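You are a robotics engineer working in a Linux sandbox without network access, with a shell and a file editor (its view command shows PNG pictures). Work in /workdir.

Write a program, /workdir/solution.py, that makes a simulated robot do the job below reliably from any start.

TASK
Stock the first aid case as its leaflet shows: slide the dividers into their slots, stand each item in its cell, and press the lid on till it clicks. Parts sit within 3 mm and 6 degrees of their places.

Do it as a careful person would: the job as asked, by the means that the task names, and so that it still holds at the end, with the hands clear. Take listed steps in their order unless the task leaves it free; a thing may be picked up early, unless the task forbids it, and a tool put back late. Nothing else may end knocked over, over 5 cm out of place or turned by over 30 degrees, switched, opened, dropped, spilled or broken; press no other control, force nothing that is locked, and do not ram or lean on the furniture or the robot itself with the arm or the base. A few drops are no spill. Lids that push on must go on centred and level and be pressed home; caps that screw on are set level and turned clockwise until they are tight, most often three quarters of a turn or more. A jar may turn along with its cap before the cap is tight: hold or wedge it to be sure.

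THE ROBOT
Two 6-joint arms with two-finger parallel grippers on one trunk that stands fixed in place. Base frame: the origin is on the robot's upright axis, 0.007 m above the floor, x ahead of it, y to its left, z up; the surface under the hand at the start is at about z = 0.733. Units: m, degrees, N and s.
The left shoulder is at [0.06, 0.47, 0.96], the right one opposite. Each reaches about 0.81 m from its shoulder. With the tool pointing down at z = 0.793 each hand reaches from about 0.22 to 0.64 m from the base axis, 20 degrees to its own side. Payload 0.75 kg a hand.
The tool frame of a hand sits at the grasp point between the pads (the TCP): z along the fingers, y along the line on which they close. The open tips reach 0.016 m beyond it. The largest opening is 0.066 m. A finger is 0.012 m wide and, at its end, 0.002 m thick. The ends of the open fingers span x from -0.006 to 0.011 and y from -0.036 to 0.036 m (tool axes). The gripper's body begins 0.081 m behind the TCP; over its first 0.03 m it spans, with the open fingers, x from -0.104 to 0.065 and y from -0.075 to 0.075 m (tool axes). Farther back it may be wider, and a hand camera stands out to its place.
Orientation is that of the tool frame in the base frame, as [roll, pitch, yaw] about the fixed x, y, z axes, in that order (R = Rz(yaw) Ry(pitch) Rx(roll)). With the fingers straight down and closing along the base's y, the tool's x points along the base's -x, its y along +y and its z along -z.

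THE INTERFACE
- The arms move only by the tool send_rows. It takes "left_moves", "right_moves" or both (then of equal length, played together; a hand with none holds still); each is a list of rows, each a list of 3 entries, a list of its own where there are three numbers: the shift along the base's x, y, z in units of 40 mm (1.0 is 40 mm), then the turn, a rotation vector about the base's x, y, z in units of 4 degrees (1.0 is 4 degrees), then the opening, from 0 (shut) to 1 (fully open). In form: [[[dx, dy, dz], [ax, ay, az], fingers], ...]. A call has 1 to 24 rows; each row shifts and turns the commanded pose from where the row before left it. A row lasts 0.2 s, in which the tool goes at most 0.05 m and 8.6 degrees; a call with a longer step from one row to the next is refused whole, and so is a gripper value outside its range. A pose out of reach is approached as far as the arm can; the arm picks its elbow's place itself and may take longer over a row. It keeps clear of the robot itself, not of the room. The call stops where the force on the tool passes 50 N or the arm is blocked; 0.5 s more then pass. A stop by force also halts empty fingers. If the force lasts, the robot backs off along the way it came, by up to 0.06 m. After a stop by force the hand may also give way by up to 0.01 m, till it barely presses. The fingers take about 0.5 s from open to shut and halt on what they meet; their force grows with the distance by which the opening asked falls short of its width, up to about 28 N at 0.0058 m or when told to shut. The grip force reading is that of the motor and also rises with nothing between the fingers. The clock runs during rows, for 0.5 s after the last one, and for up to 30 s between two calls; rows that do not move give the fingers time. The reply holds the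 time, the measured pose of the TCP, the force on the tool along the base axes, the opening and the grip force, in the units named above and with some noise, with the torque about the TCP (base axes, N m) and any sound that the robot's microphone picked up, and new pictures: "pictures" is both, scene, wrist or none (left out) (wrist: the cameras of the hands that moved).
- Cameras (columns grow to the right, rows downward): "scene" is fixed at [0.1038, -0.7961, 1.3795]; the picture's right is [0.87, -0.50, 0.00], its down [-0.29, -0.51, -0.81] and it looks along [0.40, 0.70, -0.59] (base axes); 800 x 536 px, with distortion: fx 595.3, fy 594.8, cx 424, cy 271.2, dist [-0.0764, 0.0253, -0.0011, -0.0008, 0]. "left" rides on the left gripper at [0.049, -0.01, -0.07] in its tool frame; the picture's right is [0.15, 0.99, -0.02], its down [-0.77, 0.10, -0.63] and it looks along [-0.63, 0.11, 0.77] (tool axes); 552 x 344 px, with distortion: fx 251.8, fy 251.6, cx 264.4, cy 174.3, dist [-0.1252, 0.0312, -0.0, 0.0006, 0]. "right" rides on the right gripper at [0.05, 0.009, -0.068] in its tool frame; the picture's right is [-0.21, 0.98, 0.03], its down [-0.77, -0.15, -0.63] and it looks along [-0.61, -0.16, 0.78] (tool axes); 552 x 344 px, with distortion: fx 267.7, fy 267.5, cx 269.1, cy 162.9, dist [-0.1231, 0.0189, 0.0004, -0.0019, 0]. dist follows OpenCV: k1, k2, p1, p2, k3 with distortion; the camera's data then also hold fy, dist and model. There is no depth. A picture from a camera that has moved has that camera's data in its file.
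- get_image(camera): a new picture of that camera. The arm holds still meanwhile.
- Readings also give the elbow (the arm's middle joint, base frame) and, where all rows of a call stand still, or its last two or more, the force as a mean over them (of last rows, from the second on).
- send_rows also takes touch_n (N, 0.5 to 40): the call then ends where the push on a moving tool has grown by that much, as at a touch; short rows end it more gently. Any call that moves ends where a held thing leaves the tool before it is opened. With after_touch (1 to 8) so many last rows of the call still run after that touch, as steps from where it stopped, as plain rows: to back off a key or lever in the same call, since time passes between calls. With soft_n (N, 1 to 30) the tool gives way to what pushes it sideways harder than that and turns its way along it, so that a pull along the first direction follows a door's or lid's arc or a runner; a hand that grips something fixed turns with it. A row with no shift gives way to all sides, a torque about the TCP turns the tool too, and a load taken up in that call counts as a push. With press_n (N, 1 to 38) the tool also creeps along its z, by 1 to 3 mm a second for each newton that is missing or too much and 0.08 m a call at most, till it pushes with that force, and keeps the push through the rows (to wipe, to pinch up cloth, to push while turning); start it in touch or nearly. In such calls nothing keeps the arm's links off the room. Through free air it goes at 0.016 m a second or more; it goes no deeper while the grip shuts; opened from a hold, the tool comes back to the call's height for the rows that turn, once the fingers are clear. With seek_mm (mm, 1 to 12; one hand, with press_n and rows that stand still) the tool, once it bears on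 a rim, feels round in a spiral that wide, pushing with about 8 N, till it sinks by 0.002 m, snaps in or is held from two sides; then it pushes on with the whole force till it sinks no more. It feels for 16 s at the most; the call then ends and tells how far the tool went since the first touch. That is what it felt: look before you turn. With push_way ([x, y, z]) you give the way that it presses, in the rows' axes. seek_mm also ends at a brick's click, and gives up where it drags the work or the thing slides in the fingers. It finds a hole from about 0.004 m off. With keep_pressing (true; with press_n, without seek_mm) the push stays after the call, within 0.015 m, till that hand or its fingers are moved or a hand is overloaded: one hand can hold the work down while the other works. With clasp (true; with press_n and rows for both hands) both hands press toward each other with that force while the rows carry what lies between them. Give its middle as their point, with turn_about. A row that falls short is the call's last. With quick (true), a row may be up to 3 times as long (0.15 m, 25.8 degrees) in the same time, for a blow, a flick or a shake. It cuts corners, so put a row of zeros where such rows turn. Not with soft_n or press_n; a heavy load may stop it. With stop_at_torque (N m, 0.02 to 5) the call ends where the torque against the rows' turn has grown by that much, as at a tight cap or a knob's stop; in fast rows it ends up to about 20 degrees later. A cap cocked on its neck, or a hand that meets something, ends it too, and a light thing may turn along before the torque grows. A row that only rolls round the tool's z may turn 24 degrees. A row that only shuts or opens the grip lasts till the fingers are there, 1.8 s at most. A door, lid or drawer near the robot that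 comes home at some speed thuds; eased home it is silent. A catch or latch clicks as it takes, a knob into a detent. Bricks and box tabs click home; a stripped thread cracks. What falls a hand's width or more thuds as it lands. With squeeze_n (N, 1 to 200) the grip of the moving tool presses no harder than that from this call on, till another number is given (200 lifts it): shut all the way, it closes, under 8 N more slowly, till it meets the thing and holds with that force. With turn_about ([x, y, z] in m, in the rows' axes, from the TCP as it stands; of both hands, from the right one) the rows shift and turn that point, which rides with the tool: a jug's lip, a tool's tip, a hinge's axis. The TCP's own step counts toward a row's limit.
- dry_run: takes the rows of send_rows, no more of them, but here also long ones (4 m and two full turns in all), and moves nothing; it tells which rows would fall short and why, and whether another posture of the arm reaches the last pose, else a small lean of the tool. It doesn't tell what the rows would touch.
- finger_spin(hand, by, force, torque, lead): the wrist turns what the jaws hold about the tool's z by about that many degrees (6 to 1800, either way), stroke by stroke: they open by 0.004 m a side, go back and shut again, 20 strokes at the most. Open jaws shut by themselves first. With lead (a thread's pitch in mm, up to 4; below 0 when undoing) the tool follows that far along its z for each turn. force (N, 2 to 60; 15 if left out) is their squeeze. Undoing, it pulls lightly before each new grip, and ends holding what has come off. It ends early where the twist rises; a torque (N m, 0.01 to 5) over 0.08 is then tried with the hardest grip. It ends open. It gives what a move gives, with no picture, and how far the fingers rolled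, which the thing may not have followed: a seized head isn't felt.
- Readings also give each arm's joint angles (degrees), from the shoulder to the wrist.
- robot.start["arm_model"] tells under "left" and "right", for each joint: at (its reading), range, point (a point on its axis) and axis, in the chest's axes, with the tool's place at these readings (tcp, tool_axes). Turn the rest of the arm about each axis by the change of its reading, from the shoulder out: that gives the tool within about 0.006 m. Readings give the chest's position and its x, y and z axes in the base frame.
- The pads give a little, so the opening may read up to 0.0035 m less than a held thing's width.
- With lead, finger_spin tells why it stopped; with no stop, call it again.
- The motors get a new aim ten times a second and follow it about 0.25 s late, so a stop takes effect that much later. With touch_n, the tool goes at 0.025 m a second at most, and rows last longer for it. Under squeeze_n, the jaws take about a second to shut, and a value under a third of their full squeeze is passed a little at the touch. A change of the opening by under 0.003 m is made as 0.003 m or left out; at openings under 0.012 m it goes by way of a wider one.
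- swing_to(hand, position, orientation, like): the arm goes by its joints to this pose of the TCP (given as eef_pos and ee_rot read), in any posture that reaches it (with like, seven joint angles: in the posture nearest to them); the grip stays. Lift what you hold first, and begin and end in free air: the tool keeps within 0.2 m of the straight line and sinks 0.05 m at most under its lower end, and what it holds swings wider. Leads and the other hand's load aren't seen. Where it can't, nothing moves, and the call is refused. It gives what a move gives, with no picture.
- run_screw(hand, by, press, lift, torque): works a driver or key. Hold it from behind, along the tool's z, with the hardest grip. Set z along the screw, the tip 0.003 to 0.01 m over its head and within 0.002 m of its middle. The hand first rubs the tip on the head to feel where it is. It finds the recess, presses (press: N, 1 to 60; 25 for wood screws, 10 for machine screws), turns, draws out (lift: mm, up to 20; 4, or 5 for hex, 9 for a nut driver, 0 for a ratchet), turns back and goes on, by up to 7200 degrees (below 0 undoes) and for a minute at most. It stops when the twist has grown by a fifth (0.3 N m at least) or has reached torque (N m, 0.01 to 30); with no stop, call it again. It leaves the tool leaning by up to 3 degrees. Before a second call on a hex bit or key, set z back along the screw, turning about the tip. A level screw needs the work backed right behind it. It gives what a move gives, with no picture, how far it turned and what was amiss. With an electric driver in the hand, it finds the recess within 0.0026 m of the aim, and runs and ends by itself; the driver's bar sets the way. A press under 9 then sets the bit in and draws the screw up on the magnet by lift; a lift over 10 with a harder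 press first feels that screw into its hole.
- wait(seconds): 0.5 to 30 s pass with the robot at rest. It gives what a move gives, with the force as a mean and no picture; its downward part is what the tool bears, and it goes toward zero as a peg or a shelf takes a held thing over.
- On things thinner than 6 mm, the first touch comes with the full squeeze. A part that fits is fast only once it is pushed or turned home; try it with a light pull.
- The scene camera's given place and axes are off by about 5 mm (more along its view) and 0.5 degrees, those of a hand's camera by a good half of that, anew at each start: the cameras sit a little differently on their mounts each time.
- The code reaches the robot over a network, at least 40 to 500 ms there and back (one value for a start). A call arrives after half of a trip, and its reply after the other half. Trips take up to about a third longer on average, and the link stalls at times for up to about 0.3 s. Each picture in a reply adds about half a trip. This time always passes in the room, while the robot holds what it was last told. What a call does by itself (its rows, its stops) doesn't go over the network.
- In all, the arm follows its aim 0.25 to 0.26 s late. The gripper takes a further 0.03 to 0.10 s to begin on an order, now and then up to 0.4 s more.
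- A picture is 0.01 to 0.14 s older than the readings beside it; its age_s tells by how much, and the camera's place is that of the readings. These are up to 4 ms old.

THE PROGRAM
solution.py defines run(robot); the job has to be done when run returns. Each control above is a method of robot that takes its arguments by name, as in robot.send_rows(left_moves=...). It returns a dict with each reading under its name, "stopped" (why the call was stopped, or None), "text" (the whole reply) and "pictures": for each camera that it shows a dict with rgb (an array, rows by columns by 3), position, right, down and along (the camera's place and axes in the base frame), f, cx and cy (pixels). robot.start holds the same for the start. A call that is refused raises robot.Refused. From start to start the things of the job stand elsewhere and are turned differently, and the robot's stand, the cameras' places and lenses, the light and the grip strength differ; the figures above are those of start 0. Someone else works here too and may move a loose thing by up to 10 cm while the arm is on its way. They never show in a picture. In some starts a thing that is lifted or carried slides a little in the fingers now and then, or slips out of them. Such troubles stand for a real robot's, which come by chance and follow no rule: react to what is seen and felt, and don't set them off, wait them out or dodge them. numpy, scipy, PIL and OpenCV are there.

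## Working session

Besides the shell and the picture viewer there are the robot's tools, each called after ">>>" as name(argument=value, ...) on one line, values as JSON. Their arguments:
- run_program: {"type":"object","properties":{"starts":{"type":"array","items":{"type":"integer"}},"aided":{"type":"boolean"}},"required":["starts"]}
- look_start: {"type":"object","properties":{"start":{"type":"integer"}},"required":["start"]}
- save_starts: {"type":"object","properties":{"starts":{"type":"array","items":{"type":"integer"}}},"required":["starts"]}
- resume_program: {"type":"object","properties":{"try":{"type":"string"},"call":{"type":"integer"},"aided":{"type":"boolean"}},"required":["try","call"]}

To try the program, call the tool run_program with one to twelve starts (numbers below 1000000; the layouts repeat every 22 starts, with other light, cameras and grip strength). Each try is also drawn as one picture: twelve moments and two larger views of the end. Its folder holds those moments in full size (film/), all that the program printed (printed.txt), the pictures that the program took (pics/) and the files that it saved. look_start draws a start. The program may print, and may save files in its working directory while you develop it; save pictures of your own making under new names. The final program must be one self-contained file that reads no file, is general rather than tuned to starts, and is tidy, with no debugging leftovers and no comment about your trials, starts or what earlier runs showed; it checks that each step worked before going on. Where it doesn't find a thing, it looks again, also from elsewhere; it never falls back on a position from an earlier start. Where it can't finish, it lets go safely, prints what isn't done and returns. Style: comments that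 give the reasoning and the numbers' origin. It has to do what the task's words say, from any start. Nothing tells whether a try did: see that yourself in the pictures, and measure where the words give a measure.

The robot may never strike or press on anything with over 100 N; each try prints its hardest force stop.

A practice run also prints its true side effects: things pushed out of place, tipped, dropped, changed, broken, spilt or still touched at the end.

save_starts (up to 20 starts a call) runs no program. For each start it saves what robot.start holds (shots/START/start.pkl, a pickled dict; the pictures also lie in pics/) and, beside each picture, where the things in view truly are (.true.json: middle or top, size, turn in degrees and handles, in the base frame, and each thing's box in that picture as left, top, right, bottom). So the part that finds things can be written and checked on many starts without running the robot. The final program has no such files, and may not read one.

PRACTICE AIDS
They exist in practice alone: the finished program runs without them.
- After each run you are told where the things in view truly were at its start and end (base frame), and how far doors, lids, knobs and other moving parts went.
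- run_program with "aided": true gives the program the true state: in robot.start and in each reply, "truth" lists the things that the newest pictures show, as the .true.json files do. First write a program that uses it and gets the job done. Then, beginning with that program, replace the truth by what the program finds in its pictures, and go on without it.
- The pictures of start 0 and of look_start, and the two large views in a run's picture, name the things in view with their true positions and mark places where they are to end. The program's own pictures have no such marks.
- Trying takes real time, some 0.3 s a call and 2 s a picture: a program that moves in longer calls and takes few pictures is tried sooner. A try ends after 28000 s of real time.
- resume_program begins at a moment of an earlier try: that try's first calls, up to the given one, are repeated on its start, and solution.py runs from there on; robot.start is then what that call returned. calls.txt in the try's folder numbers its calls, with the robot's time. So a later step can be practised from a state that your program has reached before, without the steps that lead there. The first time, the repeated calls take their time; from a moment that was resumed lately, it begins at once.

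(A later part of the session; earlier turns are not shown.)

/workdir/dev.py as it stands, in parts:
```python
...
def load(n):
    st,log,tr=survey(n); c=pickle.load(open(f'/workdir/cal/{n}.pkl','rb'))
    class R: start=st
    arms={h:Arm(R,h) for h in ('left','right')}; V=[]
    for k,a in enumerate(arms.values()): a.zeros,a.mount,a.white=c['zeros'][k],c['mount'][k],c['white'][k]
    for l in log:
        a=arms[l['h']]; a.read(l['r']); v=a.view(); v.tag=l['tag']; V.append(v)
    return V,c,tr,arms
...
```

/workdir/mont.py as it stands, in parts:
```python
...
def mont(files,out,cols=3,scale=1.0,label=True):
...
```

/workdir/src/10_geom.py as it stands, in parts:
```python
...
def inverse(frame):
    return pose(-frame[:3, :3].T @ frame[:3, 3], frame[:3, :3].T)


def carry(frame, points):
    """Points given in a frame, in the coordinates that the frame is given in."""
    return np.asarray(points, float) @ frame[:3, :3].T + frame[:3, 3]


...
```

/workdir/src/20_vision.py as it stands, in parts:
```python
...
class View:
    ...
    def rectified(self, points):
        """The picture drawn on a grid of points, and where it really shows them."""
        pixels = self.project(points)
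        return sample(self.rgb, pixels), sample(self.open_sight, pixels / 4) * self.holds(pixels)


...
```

```bash
cd /workdir && cat src/30_arm.py src/40_case.py
```

```text
# ----------------------------------------------------------------------------
# The arms
# ----------------------------------------------------------------------------

DOWN = np.diag([-1.0, 1.0, -1.0])       # fingers down, the hand's camera toward the robot
# The ranges in the robot's arm model less 3 to 10 degrees, for the joints' unknown zeros and for
# the lead against friction; the elbow is never straight, nor is the wrist.
JOINT_LIMITS = np.array([[-120, 120], [-60, 78], [28, 160], [-150, 150], [10, 120], [-166, 166]]) * DEG


def hand_pose(place, heading, lean=0.0, sideways=0.0):
    """The tool pointing down, its tip swung by `lean` toward `heading`; it closes across that."""
    turn = pose(turn=(0, 0, heading)) @ pose(turn=(sideways, 0, 0)) @ pose(turn=(0, -lean, 0))
    return pose(place, turn[:3, :3] @ DOWN)


class Chain:
    """An arm's six joints, with all angles zero when it points straight up."""

    def __init__(self, start, side):
        model = start['arm_model'][side]
        shoulder, elbow, wrist = np.array(model['point'])[[1, 3, 5]]
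        self.lengths = np.linalg.norm(np.diff([shoulder, elbow, wrist, model['tcp']], axis=0), axis=1)
        self.shoulder = shoulder + start['chest position']

    def forward(self, angles):
        """The tool's pose at these joint angles, and its Jacobian."""
        upper, fore, hand = self.lengths
        tool, points, axes = pose(self.shoulder), [], []
        for angle, axis, length in zip(angles, (2, 1, 1, 2, 1, 2), (0, upper, fore, 0, hand, 0)):
            points.append(tool[:3, 3])
            axes.append(tool[:3, axis])
            tool = tool @ pose(turn=np.eye(3)[axis] * angle) @ pose((0, 0, length))
        return tool, np.c_[np.cross(axes, tool[:3, 3] - points), axes].T

    def wrist(self, tools):
        """The wrist's centre, from the shoulder."""
        return tools[..., :3, 3] - self.lengths[2] * tools[..., :3, 2] - self.shoulder

    def angles(self, tools):
        """The joint angles, elbow up, for one pose of the tool or many."""
        upper, fore, _ = self.lengths
        x, y, z = np.moveaxis(self.wrist(tools), -1, 0)
        bend = np.arccos(np.clip((x * x + y * y + z * z - upper ** 2 - fore ** 2) / (2 * upper * fore), -1, 1))
        swing = np.arctan2(y, x)
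        lift = np.arctan2(np.hypot(x, y), z) - np.arctan2(fore * np.sin(bend), upper + fore * np.cos(bend))
        forearm = Rotation.from_euler('ZY', np.stack([swing, lift + bend], -1).reshape(-1, 2))
        rest = forearm.inv().as_matrix().reshape(tools[..., :3, :3].shape) @ tools[..., :3, :3]
        return np.stack([swing, lift, bend, np.arctan2(rest[..., 1, 2], rest[..., 0, 2]),
                         np.arccos(np.clip(rest[..., 2, 2], -1, 1)),
                         np.arctan2(rest[..., 2, 1], -rest[..., 2, 0])], -1)

    def slack(self, tools):
        """The angle that the most strained joint has to spare; below zero out of reach."""
        angles = self.angles(tools)
        return np.minimum(angles - JOINT_LIMITS[:, 0], JOINT_LIMITS[:, 1] - angles).min(-1)

    def within_reach(self, tool):
        """The pose drawn level toward the shoulder as far as the arm's length asks."""
        wrist = self.wrist(tool)
        reach = np.sqrt((self.lengths[:2].sum() * np.cos(JOINT_LIMITS[2, 0] / 2)) ** 2 - wrist[2] ** 2)
        return pose(wrist * [1, 1, 0] * min(0, reach / np.hypot(*wrist[:2]) - 1)) @ tool

    def line(self, origin, goal, pace):
        """Poses that take the tool along a straight line, eased at both ends.

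        It turns as the joints would take it, so that none of them runs into its stop.
        """
        first, last = self.angles(origin), self.angles(goal)
        way = goal[:3, 3] - origin[:3, 3]
        steps = int(np.ceil(max(1, np.linalg.norm(way) / pace, np.abs(last - first).max() / (8 * DEG),
                                np.linalg.norm(step_to(origin, goal)[3:]) / (200 * DEG * pace))))
        shares = np.cumsum([0.5] + [1] * (steps - 1) + [0.5]) / steps
        return [self.within_reach(pose(origin[:3, 3] + share * way,
                                       self.forward(first + share * (last - first))[0][:3, :3]))
                for share in shares[:-1]] + [goal]


class Drive:
    """Sends an arm along poses, leading each joint by what friction and weight hold it back.

    That lag is learned from every free move, as the sum of: the offset between the robot's
    commanded pose and the one kept here (6), a dead band in each joint (6), a dead band that
    grows with the joint's load (6), and a sag that does so (6).
    """

    def __init__(self, robot, side):
        self.robot, self.side, self.chain = robot, side, Chain(robot.start, side)
        self.read(robot.start)
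        self.command, self.opening, self.way = self.reading, OPEN, np.zeros(6)
        self.lag = Estimate(
            np.r_[0, 0, -4 * MM, DEG * np.array([0, .7, 0, .12, .35, .22, .12, .1, .15,
                                                 0, .6, .4, 0, 0, 0, 0, 1.8, 1.6, 0, 0, 0])],
            np.r_[[3 * MM] * 3, DEG * np.repeat([.5, .08, .3, .4], [3, 6, 6, 6])])

    def read(self, reply):
        turn = Rotation.from_euler('xyz', reply[f'{self.side}_ee_rot'], degrees=True)
        self.reply, self.gap = reply, reply[f'{self.side}_finger_gap']
        self.reading = pose(reply[f'{self.side}_eef_pos'], turn.as_matrix())
        self.angles = self.chain.angles(self.reading)

    def lag_terms(self, angles):
        tool, jacobian = self.chain.forward(angles)
        lever = jacobian.T @ np.r_[UP, np.cross(-0.15 * tool[:3, 2], UP)]    # of the hand's weight
        offset = np.linalg.solve(jacobian, linalg.block_diag(np.eye(3), tool[:3, :3]))
        return np.c_[offset, np.diag(self.way), np.diag(self.way * np.abs(lever)), np.diag(lever)]

    def play(self, path, free=True, rest=1, **options):
        """Runs through these joint angles and rests for some rows. False if the robot stopped it."""
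        before = angles = self.angles
        rows = []
        for wanted in path:
            self.way = np.clip(self.way + (wanted - angles) / (0.03 * DEG), -1, 1)
            angles = wanted
            command = self.chain.forward(wanted + self.lag_terms(wanted) @ self.lag.mean)[0]
            step, self.command = step_to(self.command, command), command
            parts = 1 + int(max(np.linalg.norm(step[:3]) / 0.048, np.linalg.norm(step[3:]) / (8.3 * DEG)))
            rows += [step / parts] * parts
        rows = [[(row[:3] / 0.04).tolist(), (row[3:] / (4 * DEG)).tolist(), self.opening / OPEN]
                for row in rows + [np.zeros(6)] * rest]
        pictures = options.pop('pictures', 'none')
        for first in range(0, len(rows), 24):
            self.read(self.robot.send_rows(**{f'{self.side}_moves': rows[first:first + 24]}, **options,
                                           pictures=pictures if first + 24 >= len(rows) else 'none'))
            if self.reply['stopped']:
                self.rebase()
                return False
        if free:
            self.learn(moved=((self.angles - before) * self.way > 0.06 * DEG)
                       | (np.abs(self.angles - before) > 3 * DEG))
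        return True

    def learn(self, moved):
        """Each call ends some 0.6 mm and 0.2 degrees off; a joint that stuck tells little."""
        terms = self.lag_terms(self.angles)
        noise = terms[:, :6] @ np.diag(spread(0.6 * MM, 0.2 * DEG) ** 2) @ terms[:, :6].T
        noise += np.diag(np.where(moved, 0.1, [.15, .8, .4, .2, .2, .2]) * DEG) ** 2
        self.lag.loosen(slice(0, 6), spread(0.1 * MM, 0.02 * DEG))
        self.lag.update(terms, self.chain.angles(self.command) - self.angles - terms @ self.lag.mean, noise)

    def rebase(self):
        """After a stop the robot's commanded pose is the measured one."""
        self.command = self.reading
        self.lag.loosen(slice(0, 6), spread(5 * MM, 1 * DEG))


class Arm(Drive):
    """An arm in true poses: its joints' zeros and its camera's mount are found from the pictures."""

    def __init__(self, robot, side):
        super().__init__(robot, side)
        self.sign = 1 if side == 'left' else -1
        self.zeros, self.white, self.mount = np.zeros(6), np.ones(3), None

    def true_pose(self, angles):
        return self.chain.forward(angles + self.zeros)[0]

    @property
    def tool(self):
        return self.true_pose(self.angles)

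    def move(self, *goals, pace=0.035, **options):
        """Goes through the poses in straight lines, by `pace` a row. False if the robot stopped it."""
        legs = [self.chain.line(*ends, pace) for ends in zip((self.tool, *goals), goals)]
        return self.play([self.chain.angles(tool) - self.zeros for leg in legs for tool in leg], **options)

    def view(self):
        """The picture that came with the last reply."""
        picture = self.reply['pictures'][self.side]
        if self.mount is None:
            axes = Rotation.from_matrix(np.transpose([picture[axis] for axis in ('right', 'down', 'along')]))
            self.mount = inverse(self.reading) @ pose(picture['position'], axes.as_matrix())
        return View(self, picture)

    def find_mount(self, views):
        """Corrects the camera's given place, some mm off, by where it sees the open fingers."""
        for view in views:
            view.refresh(tool=np.eye(4))
        guesses = [views[0].fingers.at(pose((x * MM, 0, z * MM))) for x in (-2, 2) for z in (-3, 3)]
        freedom = np.diag(spread(5 * MM, 0.2 * DEG))
        fit = max((Fit(guess, views, (), freedom, (24, 24, 12, 6, 3, 2)) for guess in guesses),
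                  key=lambda fit: fit.support)
        if fit.support > 0.7:
            self.mount = inverse(fit.thing.frame) @ self.mount
        for view in views:
            view.refresh()
        return fit.support > 0.7


# ----------------------------------------------------------------------------
# The case, which also serves as the target that both arms are calibrated on
# ----------------------------------------------------------------------------

class CaseTracker:
    """Where the case is, and the zeros of the twelve joints that make all views of it agree.

    The case stands level, so it also gives the true vertical and the table's height.
    """

    def __init__(self, arms):
        self.arms, self.case = arms, make_case()
        zeros = np.tile([1, 1, 1.2, 2.2, 2.2, 2.2], 2) * DEG
        self.estimate = Estimate(np.r_[np.zeros(14), 0.74, 0], np.r_[zeros, 1, 1, 8 * MM, 1])
        self.publish()

    @property
    def table(self):
        return self.estimate.mean[14]

    def publish(self):
        self.case.frame = upright(*self.estimate.mean[12:])
        for arm, zeros in zip(self.arms, self.estimate.mean[:12].reshape(2, 6)):
            arm.zeros = zeros.copy()

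    def doubt(self, shift, turn, frame=None):
        """The case may have been moved by so much, from where it was or from this pose."""
        if frame is not None:
            self.estimate.mean[[12, 13, 15]] = *frame[:2, 3], yaw_of(frame)
        self.estimate.loosen(slice(12, 16), [shift, shift, 0, turn])
        self.publish()

    def match(self, view, guess, others=()):
        """The best fit near the guess. The ribs repeat, so one unit to either side is tried too."""
        fit = Fit(guess, [view], others, ANYHOW, (8, 6, 4, 2))
        while True:
            beside = [Fit(guess.at(fit.thing.frame @ pose((side * PITCH * MM, 0, 0))), [view], others, ANYHOW, (3, 2))
                      for side in (-1, 1)]
            best = max(beside, key=lambda fit: fit.quality)
            if best.quality < fit.quality + 0.005:
                return fit
            fit = best

    def search(self, view, middle, half_width, yaws, others=()):
        """The best fit anywhere in a square; an arm not yet calibrated sees it higher or lower."""
        scan = Scan([view], middle, half_width)
        guesses = [guess for height in self.table + np.array([-14, 0, 14]) * MM
                   for guess in scan.candidates(self.case.at(pose((0, 0, height))), yaws, 2)]
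        fits = [Fit(guess, [view], others, ANYHOW, (6, 4, 2)) for guess in guesses]
        return fits and self.match(view, max(fits, key=lambda fit: fit.quality * fit.count ** 0.5).thing, others)

    def absorb(self, view, fit):
        """Takes in a sighting, and returns by how many standard deviations it was unexpected."""
        tool, jacobian = view.arm.chain.forward(view.angles + view.arm.zeros)
        lever = np.eye(6)
        lever[:3, 3:] = np.cross(np.eye(3), self.case.place - tool[:3, 3]).T
        terms = np.zeros((6, 16))
        first = 6 * self.arms.index(view.arm)
        terms[:, first:first + 6] = -lever @ jacobian
        terms[[0, 1, 2, 5], [12, 13, 14, 15]] = 1
        noise = fit.covariance + lever @ np.diag(spread(0.5 * MM, 0.15 * DEG) ** 2) @ lever.T
        miss = step_to(self.case.frame, fit.thing.frame)
        surprise = self.estimate.surprise(terms, miss, noise)
        self.estimate.update(terms, miss, noise)
        self.publish()
        view.refresh()
        return surprise
```

```bash
cd /workdir && cat dev.py data.py t_case.py t_items.py exp_survey.py mont.py tr.py
```

```text
import glob,time,pickle,sys
for _f in sorted(glob.glob('/workdir/src/*.py')): exec(compile(open(_f).read(),_f,'exec'))
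from data import survey
from mont import mont
np.set_printoptions(precision=2,suppress=True,linewidth=200)
def draw(view,things,others=(),scale=1,col=(0,0,255)):
    im=cv2.resize(view.raw[...,::-1].copy(),None,fx=scale,fy=scale,interpolation=cv2.INTER_CUBIC)
    for t in things:
        o=Outline(view,t,[x for x in list(things)+list(others) if x is not t])
        if o.count:
            for u in o.pixels: cv2.circle(im,tuple(np.round((u+.5)*scale-.5).astype(int).tolist()),int(scale>2),col,-1)
    return im
def camframe(p): return pose(p['position'],Rotation.from_matrix(np.array([p['right'],p['down'],p['along']]).T).as_matrix())
def load(n):
    st,log,tr=survey(n); c=pickle.load(open(f'/workdir/cal/{n}.pkl','rb'))
    class R: start=st
    arms={h:Arm(R,h) for h in ('left','right')}; V=[]
    for k,a in enumerate(arms.values()): a.zeros,a.mount,a.white=c['zeros'][k],c['mount'][k],c['white'][k]
    for l in log:
        a=arms[l['h']]; a.read(l['r']); v=a.view(); v.tag=l['tag']; V.append(v)
    return V,c,tr,arms
def shape_terms(o,thing,variants,h):
    """pixels per unit of each parameter"""
    P=carry(inverse(thing.frame),o.points); A,B=thing.edge_ends[:,0],thing.edge_ends[:,1]
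    t=np.clip(((P[:,None]-A)*(B-A)).sum(2)/((B-A)**2).sum(1),0,1); k=np.linalg.norm(A+t[...,None]*(B-A)-P[:,None],axis=2).argmin(1); t=t[np.arange(len(P)),k]
    idx=[];off=0
    for so in thing.solids:
        idx.append(off+np.abs(so.edge_ends[:,:,None]-so.corners).sum(3).argmin(2)); off+=len(so.corners)
    idx=np.concatenate(idx)[k]; out=[]
    for w in variants:
        d=(w.corners-thing.corners)/h; out.append((((d[idx[:,0]]*(1-t[:,None])+d[idx[:,1]]*t[:,None])@thing.frame[:3,:3].T)*o.terms[:,:3]).sum(1))
    return np.array(out).T
def fit_shape(maker,p,inst,rounds=(4,3,2,2),fixed=(),prior=3.):
    """inst: list of [frame,views,others,freedom]; last fitted frames are returned"""
    keys=[k for k in p if k not in fixed]; p=dict(p); cur=[i[0] for i in inst]; am=[np.zeros(i[3].shape[1]) for i in inst]
    for R in rounds:
        th=maker(**p); var=[maker(**{**p,k:p[k]+.05}) for k in keys]; N=np.eye(len(keys))/prior**2; b=np.zeros(len(keys)); sup=[]; back=[]
        for j,(F,views,others,fr) in enumerate(inst):
            t=th.at(nudged(F,fr@am[j])); os=[o for v in views if (o:=Outline(v,t,others)).count]
            if not os: back.append(None); continue
            off,fo=map(np.concatenate,zip(*(o.search(R) for o in os))); A=np.concatenate([o.terms for o in os])@fr; S=np.concatenate([shape_terms(o,t,var,.05) for o in os])
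            off=off+A@am[j]; x=am[j]
            for it in range(4):
                w=fo*4*min(1,40*len(os)/len(fo))/(1+((off-A@x)/(R*.3))**2); Ni=np.linalg.inv(A.T@(A*w[:,None])+np.eye(A.shape[1])); x=Ni@A.T@(w*off)
            C=S.T@(A*w[:,None]); N+=S.T@(S*w[:,None])-C@Ni@C.T; b+=S.T@(w*off)-C@x; sup.append((fo*np.exp(-((off-A@x)/1.2)**2)).mean()); back.append((x,Ni@C.T))
        d=np.linalg.solve(N,b)
        for j,k in enumerate(back):
            if k: am[j]=k[0]-k[1]@d; cur[j]=nudged(inst[j][0],inst[j][3]@am[j])
        for k,x in zip(keys,d): p[k]=round(float(p[k]+x),2)
    print(len(sup),'support %.2f'%np.mean(sup),p,np.sqrt(np.diag(np.linalg.inv(N))))
    return p,cur
import pickle,glob
import numpy as np
def survey(n):
    return pickle.load(open(sorted(glob.glob(f'/workdir/runs/01[012]_start{n}/log.pkl'))[-1],'rb'))
from dev import *
def calib(n,verbose=True):
    st,log,tr=survey(n)
    class R: start=st
    arms=[Arm(R,'left'),Arm(R,'right')]; T=CaseTracker(arms); V=[]; out=[]; W={}
    for a in arms:
        L=[l for l in log if l['h']==a.side]; vs=[]
        for l in L:
            a.read(l['r']); v=a.view(); v.tag=l['tag']; vs.append(v)
        ok=a.find_mount(vs[:2]); V+=vs
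        v=[v for v in vs if v.tag=='over'][-1]; t=time.time()
        if a.side=='left':
            f=T.search(v,(.5,.08),.33,np.arange(-135,-44,3)*DEG); T.doubt(.1,1,f.thing.frame)
        else:
            v=[v for v in vs if v.tag=='case'][0]; v.tag=''; f=T.search(v,T.case.place,.19,yaw_of(T.case.frame)+np.arange(-9,10,3)*DEG)
        s=f'{n} {a.side[0]} {ok} {time.time()-t:.1f}s {f.support:.2f}/{f.colouring:.2f}/{f.count} {T.absorb(v,f):.1f} |'; w=[]
        for v in vs:
            if v.tag!='case': continue
            v.refresh(); f=T.match(v,T.case)
            if f.support<.66: f=T.search(v,T.case.place,.19,yaw_of(T.case.frame)+np.arange(-6,7,3)*DEG); s+=' S'
            s+=f' {f.quality:.2f}:{T.absorb(v,f):.1f}'
            c=covered(v,T.case)['white']; c=c[c.max(1)<248]; c=c[c.sum(1)>np.median(c.sum(1))]; w.append(np.median(c/c.mean(1,keepdims=True),0))
        W[a.side]=np.median(w,0)
        if verbose: print(s,np.mean(w,0),np.std(w,0).max().round(3))
    c=[t for t in tr if t['name']=='first aid case'][0]; true=upright(*c['centre'][:2],c['foot_top_z'][0],c['yaw']*DEG)
    if verbose: print('      err',(step_to(true,T.case.frame)/spread(MM,DEG))[[0,1,2,5]])
    return dict(zeros=[a.zeros for a in arms],mount=[a.mount for a in arms],white=list(W.values()),case=T.case.frame,true=true)
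if __name__=='__main__':
    import os; os.makedirs('cal',exist_ok=True)
    for n in map(int,sys.argv[1:]): pickle.dump(calib(n),open(f'cal/{n}.pkl','wb'))
from dev import *
MK={
'eye wash bottle':(lambda d=40,h0=48,d1=36,h1=51,dc=28,h=68:[drum('blue',(d,0),(d,h0),(d1,h1)),drum('blue',(dc,h1),(dc,h))],0),
'iodine bottle':(lambda d=39,h0=46,d1=30,h1=53,dc=23,h=70:[drum('brown',(d,0),(d,h0),(d1,h1)),drum('black',(dc,h1),(dc,h))],0),
'burn gel jar':(lambda d=42,d1=42,h=56:[drum('pink',(d,0),(d1,h))],0),
'cotton ball jar':(lambda d=42,d1=42,h=56:[drum('grey',(d,0),(d1,h))],0),
'cold spray can':(lambda d=40,d1=40,h=72:[drum('teal',(d,0),(d1,h))],0),
'elastic bandage':(lambda d=42,d1=42,h=55:[drum('beige',(d,0),(d1,h))],0),
'bandage strip box':(lambda a=17,b=44,h=66:[block('red',span(a),span(b),(0,h))],1),
'alcohol wipe box':(lambda a=17,b=44,h=60:[block('yellow',span(a),span(b),(0,h))],1),
'gauze pad box':(lambda a=66,b=44,h=58:[block('green',span(a),span(b),(0,h))],1),
'exam glove box':(lambda a=66,b=44,h=62:[block('purple',span(a),span(b),(0,h))],1),
'case divider':(lambda t=3,w=57,h0=31,wt=27,h=44:[block('orange',span(t),span(w),(0,h0)),block('orange',span(t),span(wt),(h0,h))],1),
'lid':(lambda l=100,w=12,t=8,h=85,leg=10,lw=12,lh=12:[block('green',span(l),span(w),(h-t,h))]+[block('green',(s*l/2,s*(l/2-leg)),span(lw),(h-t-lh,h-t)) for s in(-1,1)],1),
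}
if __name__=='__main__':
  for n in map(int,sys.argv[1:]):
    V,c,tr,arms=load(n); z=c['case'][2,3]; found=[]; t0=time.time(); s=f'{n}:'
    for h in ('left','right'):
        vs=[v for v in V if v.arm.side==h and v.tag in('tray','thing','lid')]; over=[v for v in vs if v.tag=='tray']
        sc=Scan(over,carry(c['case'],[-.33,-.05,0] if h=='left' else [.33,-.07,0]),.24)
        for name,(mk,y) in MK.items():
            if (name in('case divider','lid'))!=(h=='right'): continue
            th=Thing(name,mk(),pose((0,0,z+.004))); k=8 if name=='case divider' else 1
            C=sc.candidates(th,np.arange(0,180,6 if y else 180)*DEG,k+2 if k==1 else 14); scores=sc.scores
            fr=np.diag([.01,.01,.004,0,0,10*DEG*y])
            F=sorted([(Fit(g,vs,(),fr,(5,4,3,2)),x) for g,x in zip(C,scores)],key=lambda f:-f[0].quality*f[1])
            for f,x in F[:k]:
                T=[t for t in tr if t['name']==name]; e=min([np.linalg.norm(carry(c['true']@inverse(c['case']),f.thing.place)[:2]-t['centre'][:2]) for t in T]+[9])
                found.append((name,f.thing.frame,e,f.support,f.colouring,x))
                if .012<e<9: s+=f' WRONG {name} {f.support:.2f}/{f.colouring:.2f}/{x:.2f}'
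    print(s,'%.0fs'%(time.time()-t0)); pickle.dump(found,open(f'cal/things{n}.pkl','wb'))

def run(robot):
    import pickle
    np.set_printoptions(precision=2,suppress=True,linewidth=200)
    T=robot.start['truth']; truth=list(T)
    rng=np.random.default_rng(1); log=[]
    A={h:Drive(robot,h) for h in ('left','right')}
    def go(a,G,tag=None):
        path=[a.chain.angles(p) for p in a.chain.line(a.reading,G,.04)]
        ok=a.play(path,pictures='wrist' if tag else 'none')
        e=step_to(G,a.reading)
        if not ok: print(a.reply['stopped'])
        if tag:
            r=dict(a.reply); t=r.pop('truth',[]); log.append(dict(h=a.side,r=r,goal=G,q=a.angles,tag=tag,truth=t,err=e))
            for x in t:
                if not any(o['name']==x['name'] and np.linalg.norm(np.subtract(o['centre'],x['centre']))<.004 for o in truth): truth.append(x)
    def aim(c,dist,az,slant,roll):
        sight=unit(np.array([-.55,0,.83]))
        Rm=pose(turn=np.array([np.sin(az),-np.cos(az),0])*slant)@hand_pose((0,0,0),az+roll,-np.arctan2(.55,.83))
        return pose(c-carry(Rm,np.array([.05,0,-.07])+sight*dist))@Rm
    def pick(a,c,dist,slant,roll,zmin,xmax):
        rad=np.arctan2(*(c-a.chain.shoulder)[1::-1])
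        for k in range(3000):
            G=aim(c,rng.uniform(*dist)+k*5e-5,rad*rng.uniform(.3,1)+rng.uniform(-50,50)*DEG,(rng.uniform(*slant)+k*.004)*DEG,rng.uniform(-roll,roll)*DEG)
            if a.chain.slack(G)>0 and G[2,3]>zmin and carry(G,[-.1,0,-.09])[0]<xmax and G[0,3]<xmax: return G
    S={'left':1,'right':-1}
    home={h:hand_pose((.30,.40*s,1.05),0,-22*DEG) for h,s in S.items()}
    for h in A: go(A[h],home[h])
    for h,a in A.items():
        s=S[h]
        go(a,a.chain.within_reach(hand_pose((.37,.14*s,1.03),-s*15*DEG,-8*DEG)),'over')
        case=[t for t in truth if t['name']=='first aid case'][-1]; c=np.array(case['centre']); z0=case['foot_top_z'][0]
        for k in range(5):
            G=pick(a,c,(.22,.3),(15,50),50,z0+.16,c[0]+.08)
            if G is not None: go(a,G,'case')
        far=case['yaw']*DEG+np.pi/2
        G=pick(a,c+[.19*np.cos(far),.19*np.sin(far),.06],(.25,.32),(50,65),10,z0+.17,c[0]+.06)
        if G is not None: go(a,G,'leaflet')
        CF=upright(*c,case['yaw']*DEG)
        for off in ([(-.28,-.06),(-.4,-.06),(-.33,-.02)] if h=='left' else [(.28,-.12),(.4,-.12),(.33,-.02)]):
            G=pick(a,carry(CF,[*off,0]),(.34,.38),(5,22),15,z0+.2,c[0]+.06)
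            if G is not None: go(a,G,'tray')
        if h=='right':
          for k in range(2):
            G=pick(a,carry(CF,[.33,.03,.06]),(.18,.22),(20,45),60,z0+.17,c[0]+.1)
            if G is not None: go(a,G,'lid')
        L=[t for t in truth if (t['name']=='case divider')==(h=='right') and t['name']!='first aid case' and t['centre'][0]<.68 and abs(t['centre'][2]-z0-.03)<.02]
        for i in rng.permutation(len(L))[:4 if h=='left' else 3]:
            G=pick(a,np.array(L[i]['centre']),(.17,.22),(10,40),40,z0+.15,c[0]+.1)
            if G is not None: go(a,G,'thing')
        go(a,home[h])
    pickle.dump((robot.start,log,truth),open('log.pkl','wb'))
    E=np.array([l['err'] for l in log]); print(np.sqrt((E**2).mean(0))/spread(MM,DEG))
import cv2,numpy as np,sys,os
def mont(files,out,cols=3,scale=1.0,label=True):
    ims=[]
    for f in files:
        im=cv2.imread(f) if isinstance(f,str) else f
        im=cv2.resize(im,None,fx=scale,fy=scale,interpolation=cv2.INTER_CUBIC if scale>1 else cv2.INTER_AREA)
        if ims and im.shape!=ims[0].shape: im=cv2.resize(im,ims[0].shape[1::-1])
        if label and isinstance(f,str): cv2.putText(im,os.path.basename(f)[:-4],(4,14),0,.5,(0,255,255),1)
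        ims.append(im)
    while len(ims)%cols: ims.append(np.zeros_like(ims[0]))
    cv2.imwrite(out,np.vstack([np.hstack(ims[k:k+cols]) for k in range(0,len(ims),cols)]))
if __name__=='__main__':
    mont(sys.argv[4:],sys.argv[1],int(sys.argv[2]),float(sys.argv[3]))
import json,sys,glob,pickle
import numpy as np
def things(i):
    out=[]
    for c in ('scene','left','right'):
        for t in json.load(open(f'shots/{i}/pics/000_{c}.true.json'))['things']:
            if not any(o['name']==t['name'] and o['centre']==t['centre'] for o in out): out.append(t)
    return out
if __name__=='__main__':
    from collections import defaultdict
    d=defaultdict(list)
    for i in range(40):
        for t in things(i): d[t['name']].append((i,t))
    for n,l in d.items():
        c=np.array([t['centre'] for i,t in l]); 
        print(n,len(l),'c',c.min(0),c.max(0))
        s=np.array([t['size'] for i,t in l if 'size' in t])
        if len(s): print('    size',s.min(0),s.max(0),'tilt',max(t.get('tilt',0) for i,t in l), 'yaw',[int(t['yaw']) for i,t in l if 'yaw' in t][:40])
        print('    keys',set(k for i,t in l for k in t))
    for i in range(40):
        s=pickle.load(open(f'shots/{i}/start.pkl','rb'))
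        c=[t for t in things(i) if t['name']=='first aid case']
        print(i,s['pictures']['scene']['position'],s['pictures']['scene']['f'],s['left_eef_pos'],s['left_ee_rot'],s['right_eef_pos'],s['right_ee_rot'],c and (c[0]['centre'],c[0].get('size'),c[0].get('yaw')))
```

View /workdir/start0/pics/000_scene.png

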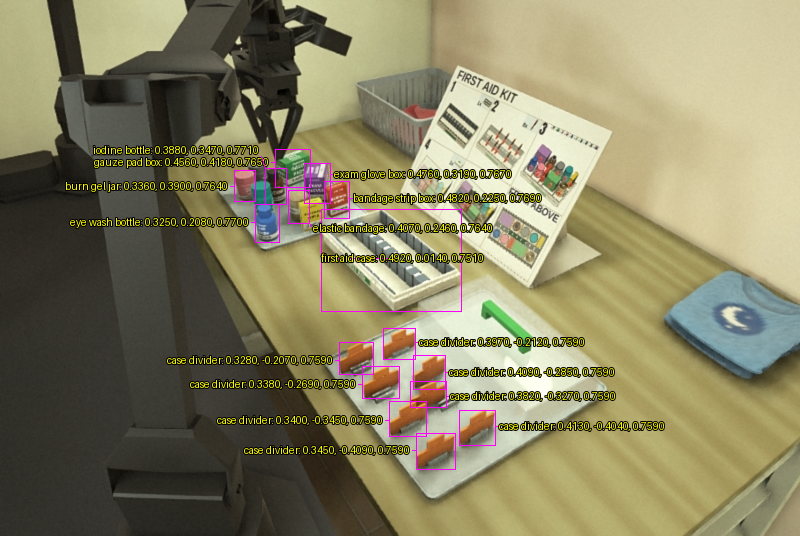

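```bash
cd /workdir && ls e5 | head -60; python3 mont.py v/a.png 3 1 e5/20.png e5/21.png e5/22.png e5/23.png e5/24.png e5/25.png e5/26.png e5/28.png e5/30.png; cat start0/pics/000_scene.json | head -50; python3 -c "
import json
d=json.load(open('shots/0/pics/000_scene.true.json'))
print(d.keys())
for t in d['things']: print(t)
"
```

```text
10.png
11.png
12.png
13.png
14.png
15.png
16.png
17.png
18.png
2.png
20.png
21.png
22.png
23.png
24.png
25.png
26.png
27.png
28.png
29.png
3.png
30.png
31.png
32.png
33.png
34.png
35.png
36.png
37.png
38.png
39.png
4.png
40.png
41.png
42.png
43.png
44.png
45.png
46.png
47.png
48.png
49.png
5.png
50.png
51.png
52.png
53.png
54.png
6.png
7.png
8.png
9.png
{"position": [0.1038, -0.7961, 1.3795], "right": [0.8683, -0.4961, 0.0], "down": [-0.2921, -0.5113, -0.8082], "along": [0.401, 0.7017, -0.5889], "f": 595.3, "cx": 424.0, "cy": 271.2, "fy": 594.8, "dist": [-0.0764, 0.0253, -0.0011, -0.0008, 0], "model": "radial", "age_s": 0.083}dict_keys(['time_s', 'things'])
{'name': 'first aid case', 'centre': [0.492, 0.014, 0.751], 'size': [0.264, 0.142, 0.036], 'yaw': -85.0, 'tilt': 0, 'foot_top_z': [0.733, 0.769], 'box': [321, 209, 461, 311]}
{'name': 'case divider', 'centre': [0.328, -0.207, 0.759], 'size': [0.003, 0.057, 0.044], 'yaw': -82.0, 'tilt': 0, 'foot_top_z': [0.737, 0.781], 'box': [339, 342, 373, 374]}
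{'name': 'case divider', 'centre': [0.338, -0.269, 0.759], 'size': [0.003, 0.057, 0.044], 'yaw': 93.0, 'tilt': 0, 'foot_top_z': [0.737, 0.781], 'box': [362, 366, 399, 398]}
{'name': 'case divider', 'centre': [0.34, -0.345, 0.759], 'size': [0.003, 0.057, 0.044], 'yaw': 95.0, 'tilt': 0, 'foot_top_z': [0.737, 0.781], 'box': [389, 401, 426, 436]}
{'name': 'case divider', 'centre': [0.345, -0.409, 0.759], 'size': [0.003, 0.057, 0.044], 'yaw': -87.0, 'tilt': 0, 'foot_top_z': [0.737, 0.781], 'box': [416, 433, 455, 469]}
{'name': 'case divider', 'centre': [0.397, -0.212, 0.759], 'size': [0.003, 0.057, 0.044], 'yaw': 95.0, 'tilt': 0, 'foot_top_z': [0.737, 0.781], 'box': [383, 328, 415, 359]}
{'name': 'case divider', 'centre': [0.409, -0.285, 0.759], 'size': [0.003, 0.057, 0.044], 'yaw': 99.0, 'tilt': 0, 'foot_top_z': [0.737, 0.781], 'box': [413, 355, 445, 389]}
{'name': 'case divider', 'centre': [0.382, -0.327, 0.759], 'size': [0.003, 0.057, 0.044], 'yaw': 91.0, 'tilt': 0, 'foot_top_z': [0.737, 0.781], 'box': [410, 381, 446, 407]}
{'name': 'case divider', 'centre': [0.413, -0.404, 0.759], 'size': [0.003, 0.057, 0.044], 'yaw': 95.0, 'tilt': 0, 'foot_top_z': [0.737, 0.781], 'box': [459, 410, 495, 445]}
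{'name': 'eye wash bottle', 'centre': [0.325, 0.208, 0.77], 'size': [0.04, 0.04, 0.068], 'yaw': -135.0, 'tilt': 0, 'foot_top_z': [0.736, 0.804], 'box': [255, 204, 279, 242]}
{'name': 'burn gel jar', 'centre': [0.336, 0.39, 0.764], 'size': [0.042, 0.042, 0.056], 'yaw': 94.0, 'tilt': 0, 'foot_top_z': [0.736, 0.792], 'box': [234, 170, 255, 201]}
{'name': 'bandage strip box', 'centre': [0.482, 0.225, 0.769], 'size': [0.017, 0.044, 0.066], 'yaw': -83.0, 'tilt': 0, 'foot_top_z': [0.736, 0.802], 'box': [324, 181, 349, 218]}
{'name': 'gauze pad box', 'centre': [0.456, 0.418, 0.765], 'size': [0.066, 0.044, 0.058], 'yaw': -165.0, 'tilt': 0, 'foot_top_z': [0.736, 0.794], 'box': [275, 149, 310, 187]}
{'name': 'elastic bandage', 'centre': [0.407, 0.246, 0.764], 'corners': [[0.385, 0.242, 0.747], [0.425, 0.232, 0.747], [0.429, 0.25, 0.747], [0.389, 0.26, 0.747]], 'top_z': 0.791, 'box': [288, 190, 309, 223]}
{'name': 'exam glove box', 'centre': [0.476, 0.319, 0.767], 'size': [0.066, 0.044, 0.062], 'yaw': 62.0, 'tilt': 0, 'foot_top_z': [0.736, 0.798], 'box': [304, 163, 330, 203]}
{'name': 'iodine bottle', 'centre': [0.388, 0.347, 0.771], 'size': [0.039, 0.039, 0.07], 'yaw': -101.0, 'tilt': 0, 'foot_top_z': [0.736, 0.806], 'box': [265, 168, 286, 204]}
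```

View /workdir/v/a.png

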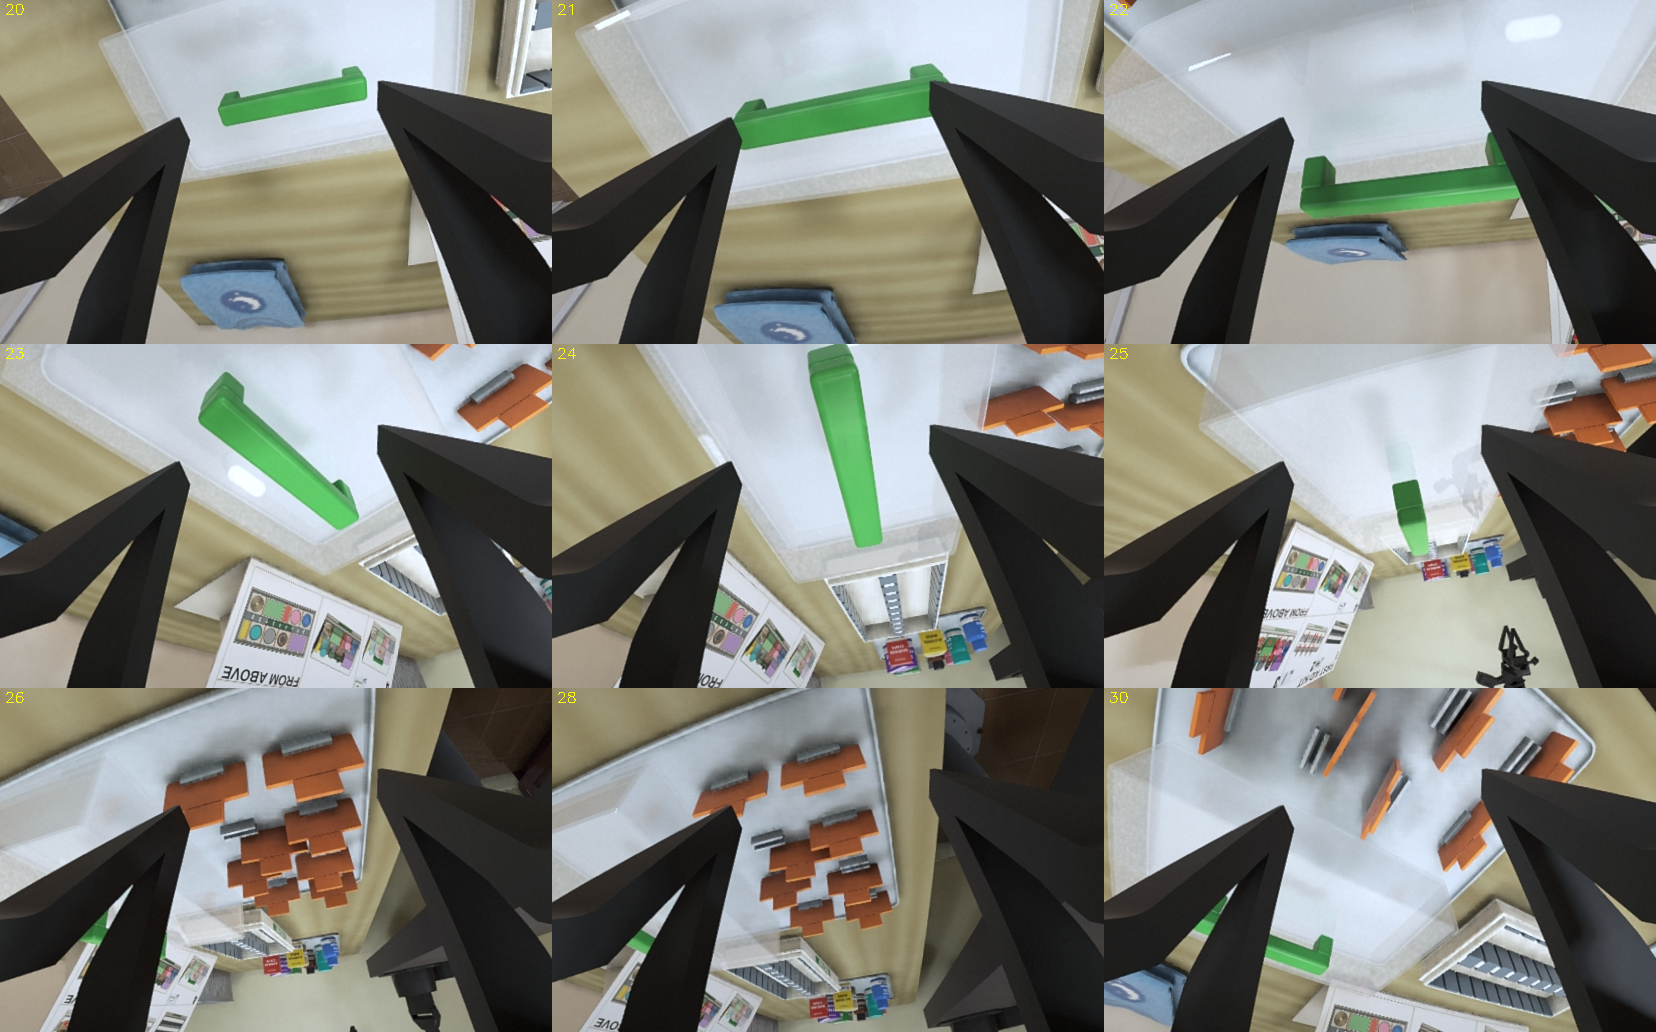

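```bash
cd /workdir && export OMP_NUM_THREADS=1 OPENBLAS_NUM_THREADS=1 && cat > t_map.py <<'E'
from dev import *
ims=[]
for n in range(4,23):
    V,c,tr,arms=load(n); z=c['case'][2,3]
    xs=np.arange(.85,.1,-.003); ys=np.arange(.7,-.6,-.003)
    P=np.stack([*np.meshgrid(xs,ys,indexing='ij'),np.full((len(xs),len(ys)),z)],-1)
    I=[];S=[]
    for v in V:
        if v.tag in('over','tray','case'):
            i,s=v.rectified(P); d=P-v.eye; s=s*(carry(inverse(v.frame),P)[...,2]>.05); w=(s>.99)*(np.abs(d[...,2])/np.linalg.norm(d,axis=-1))**16; I.append(i*w[...,None]); S.append(w)
    im=(np.sum(I,0)/(np.sum(S,0)[...,None]+1e-12)).clip(0,255).astype(np.uint8)[...,::-1].copy()
    for s in(1,-1):
        for r in(.587,.72): cv2.circle(im,(int((.7-.47*s)/.003),int((.85-.06)/.003)),int(r/.003),(0,0,255) if s<0 else (255,0,0),1)
    cv2.putText(im,str(n),(4,14),0,.5,(0,255,255),1); ims.append(im)
mont(ims,'v/a.png',4,1)
E
python3 t_map.py 2>&1 | tail
```

```text
(no output)
```

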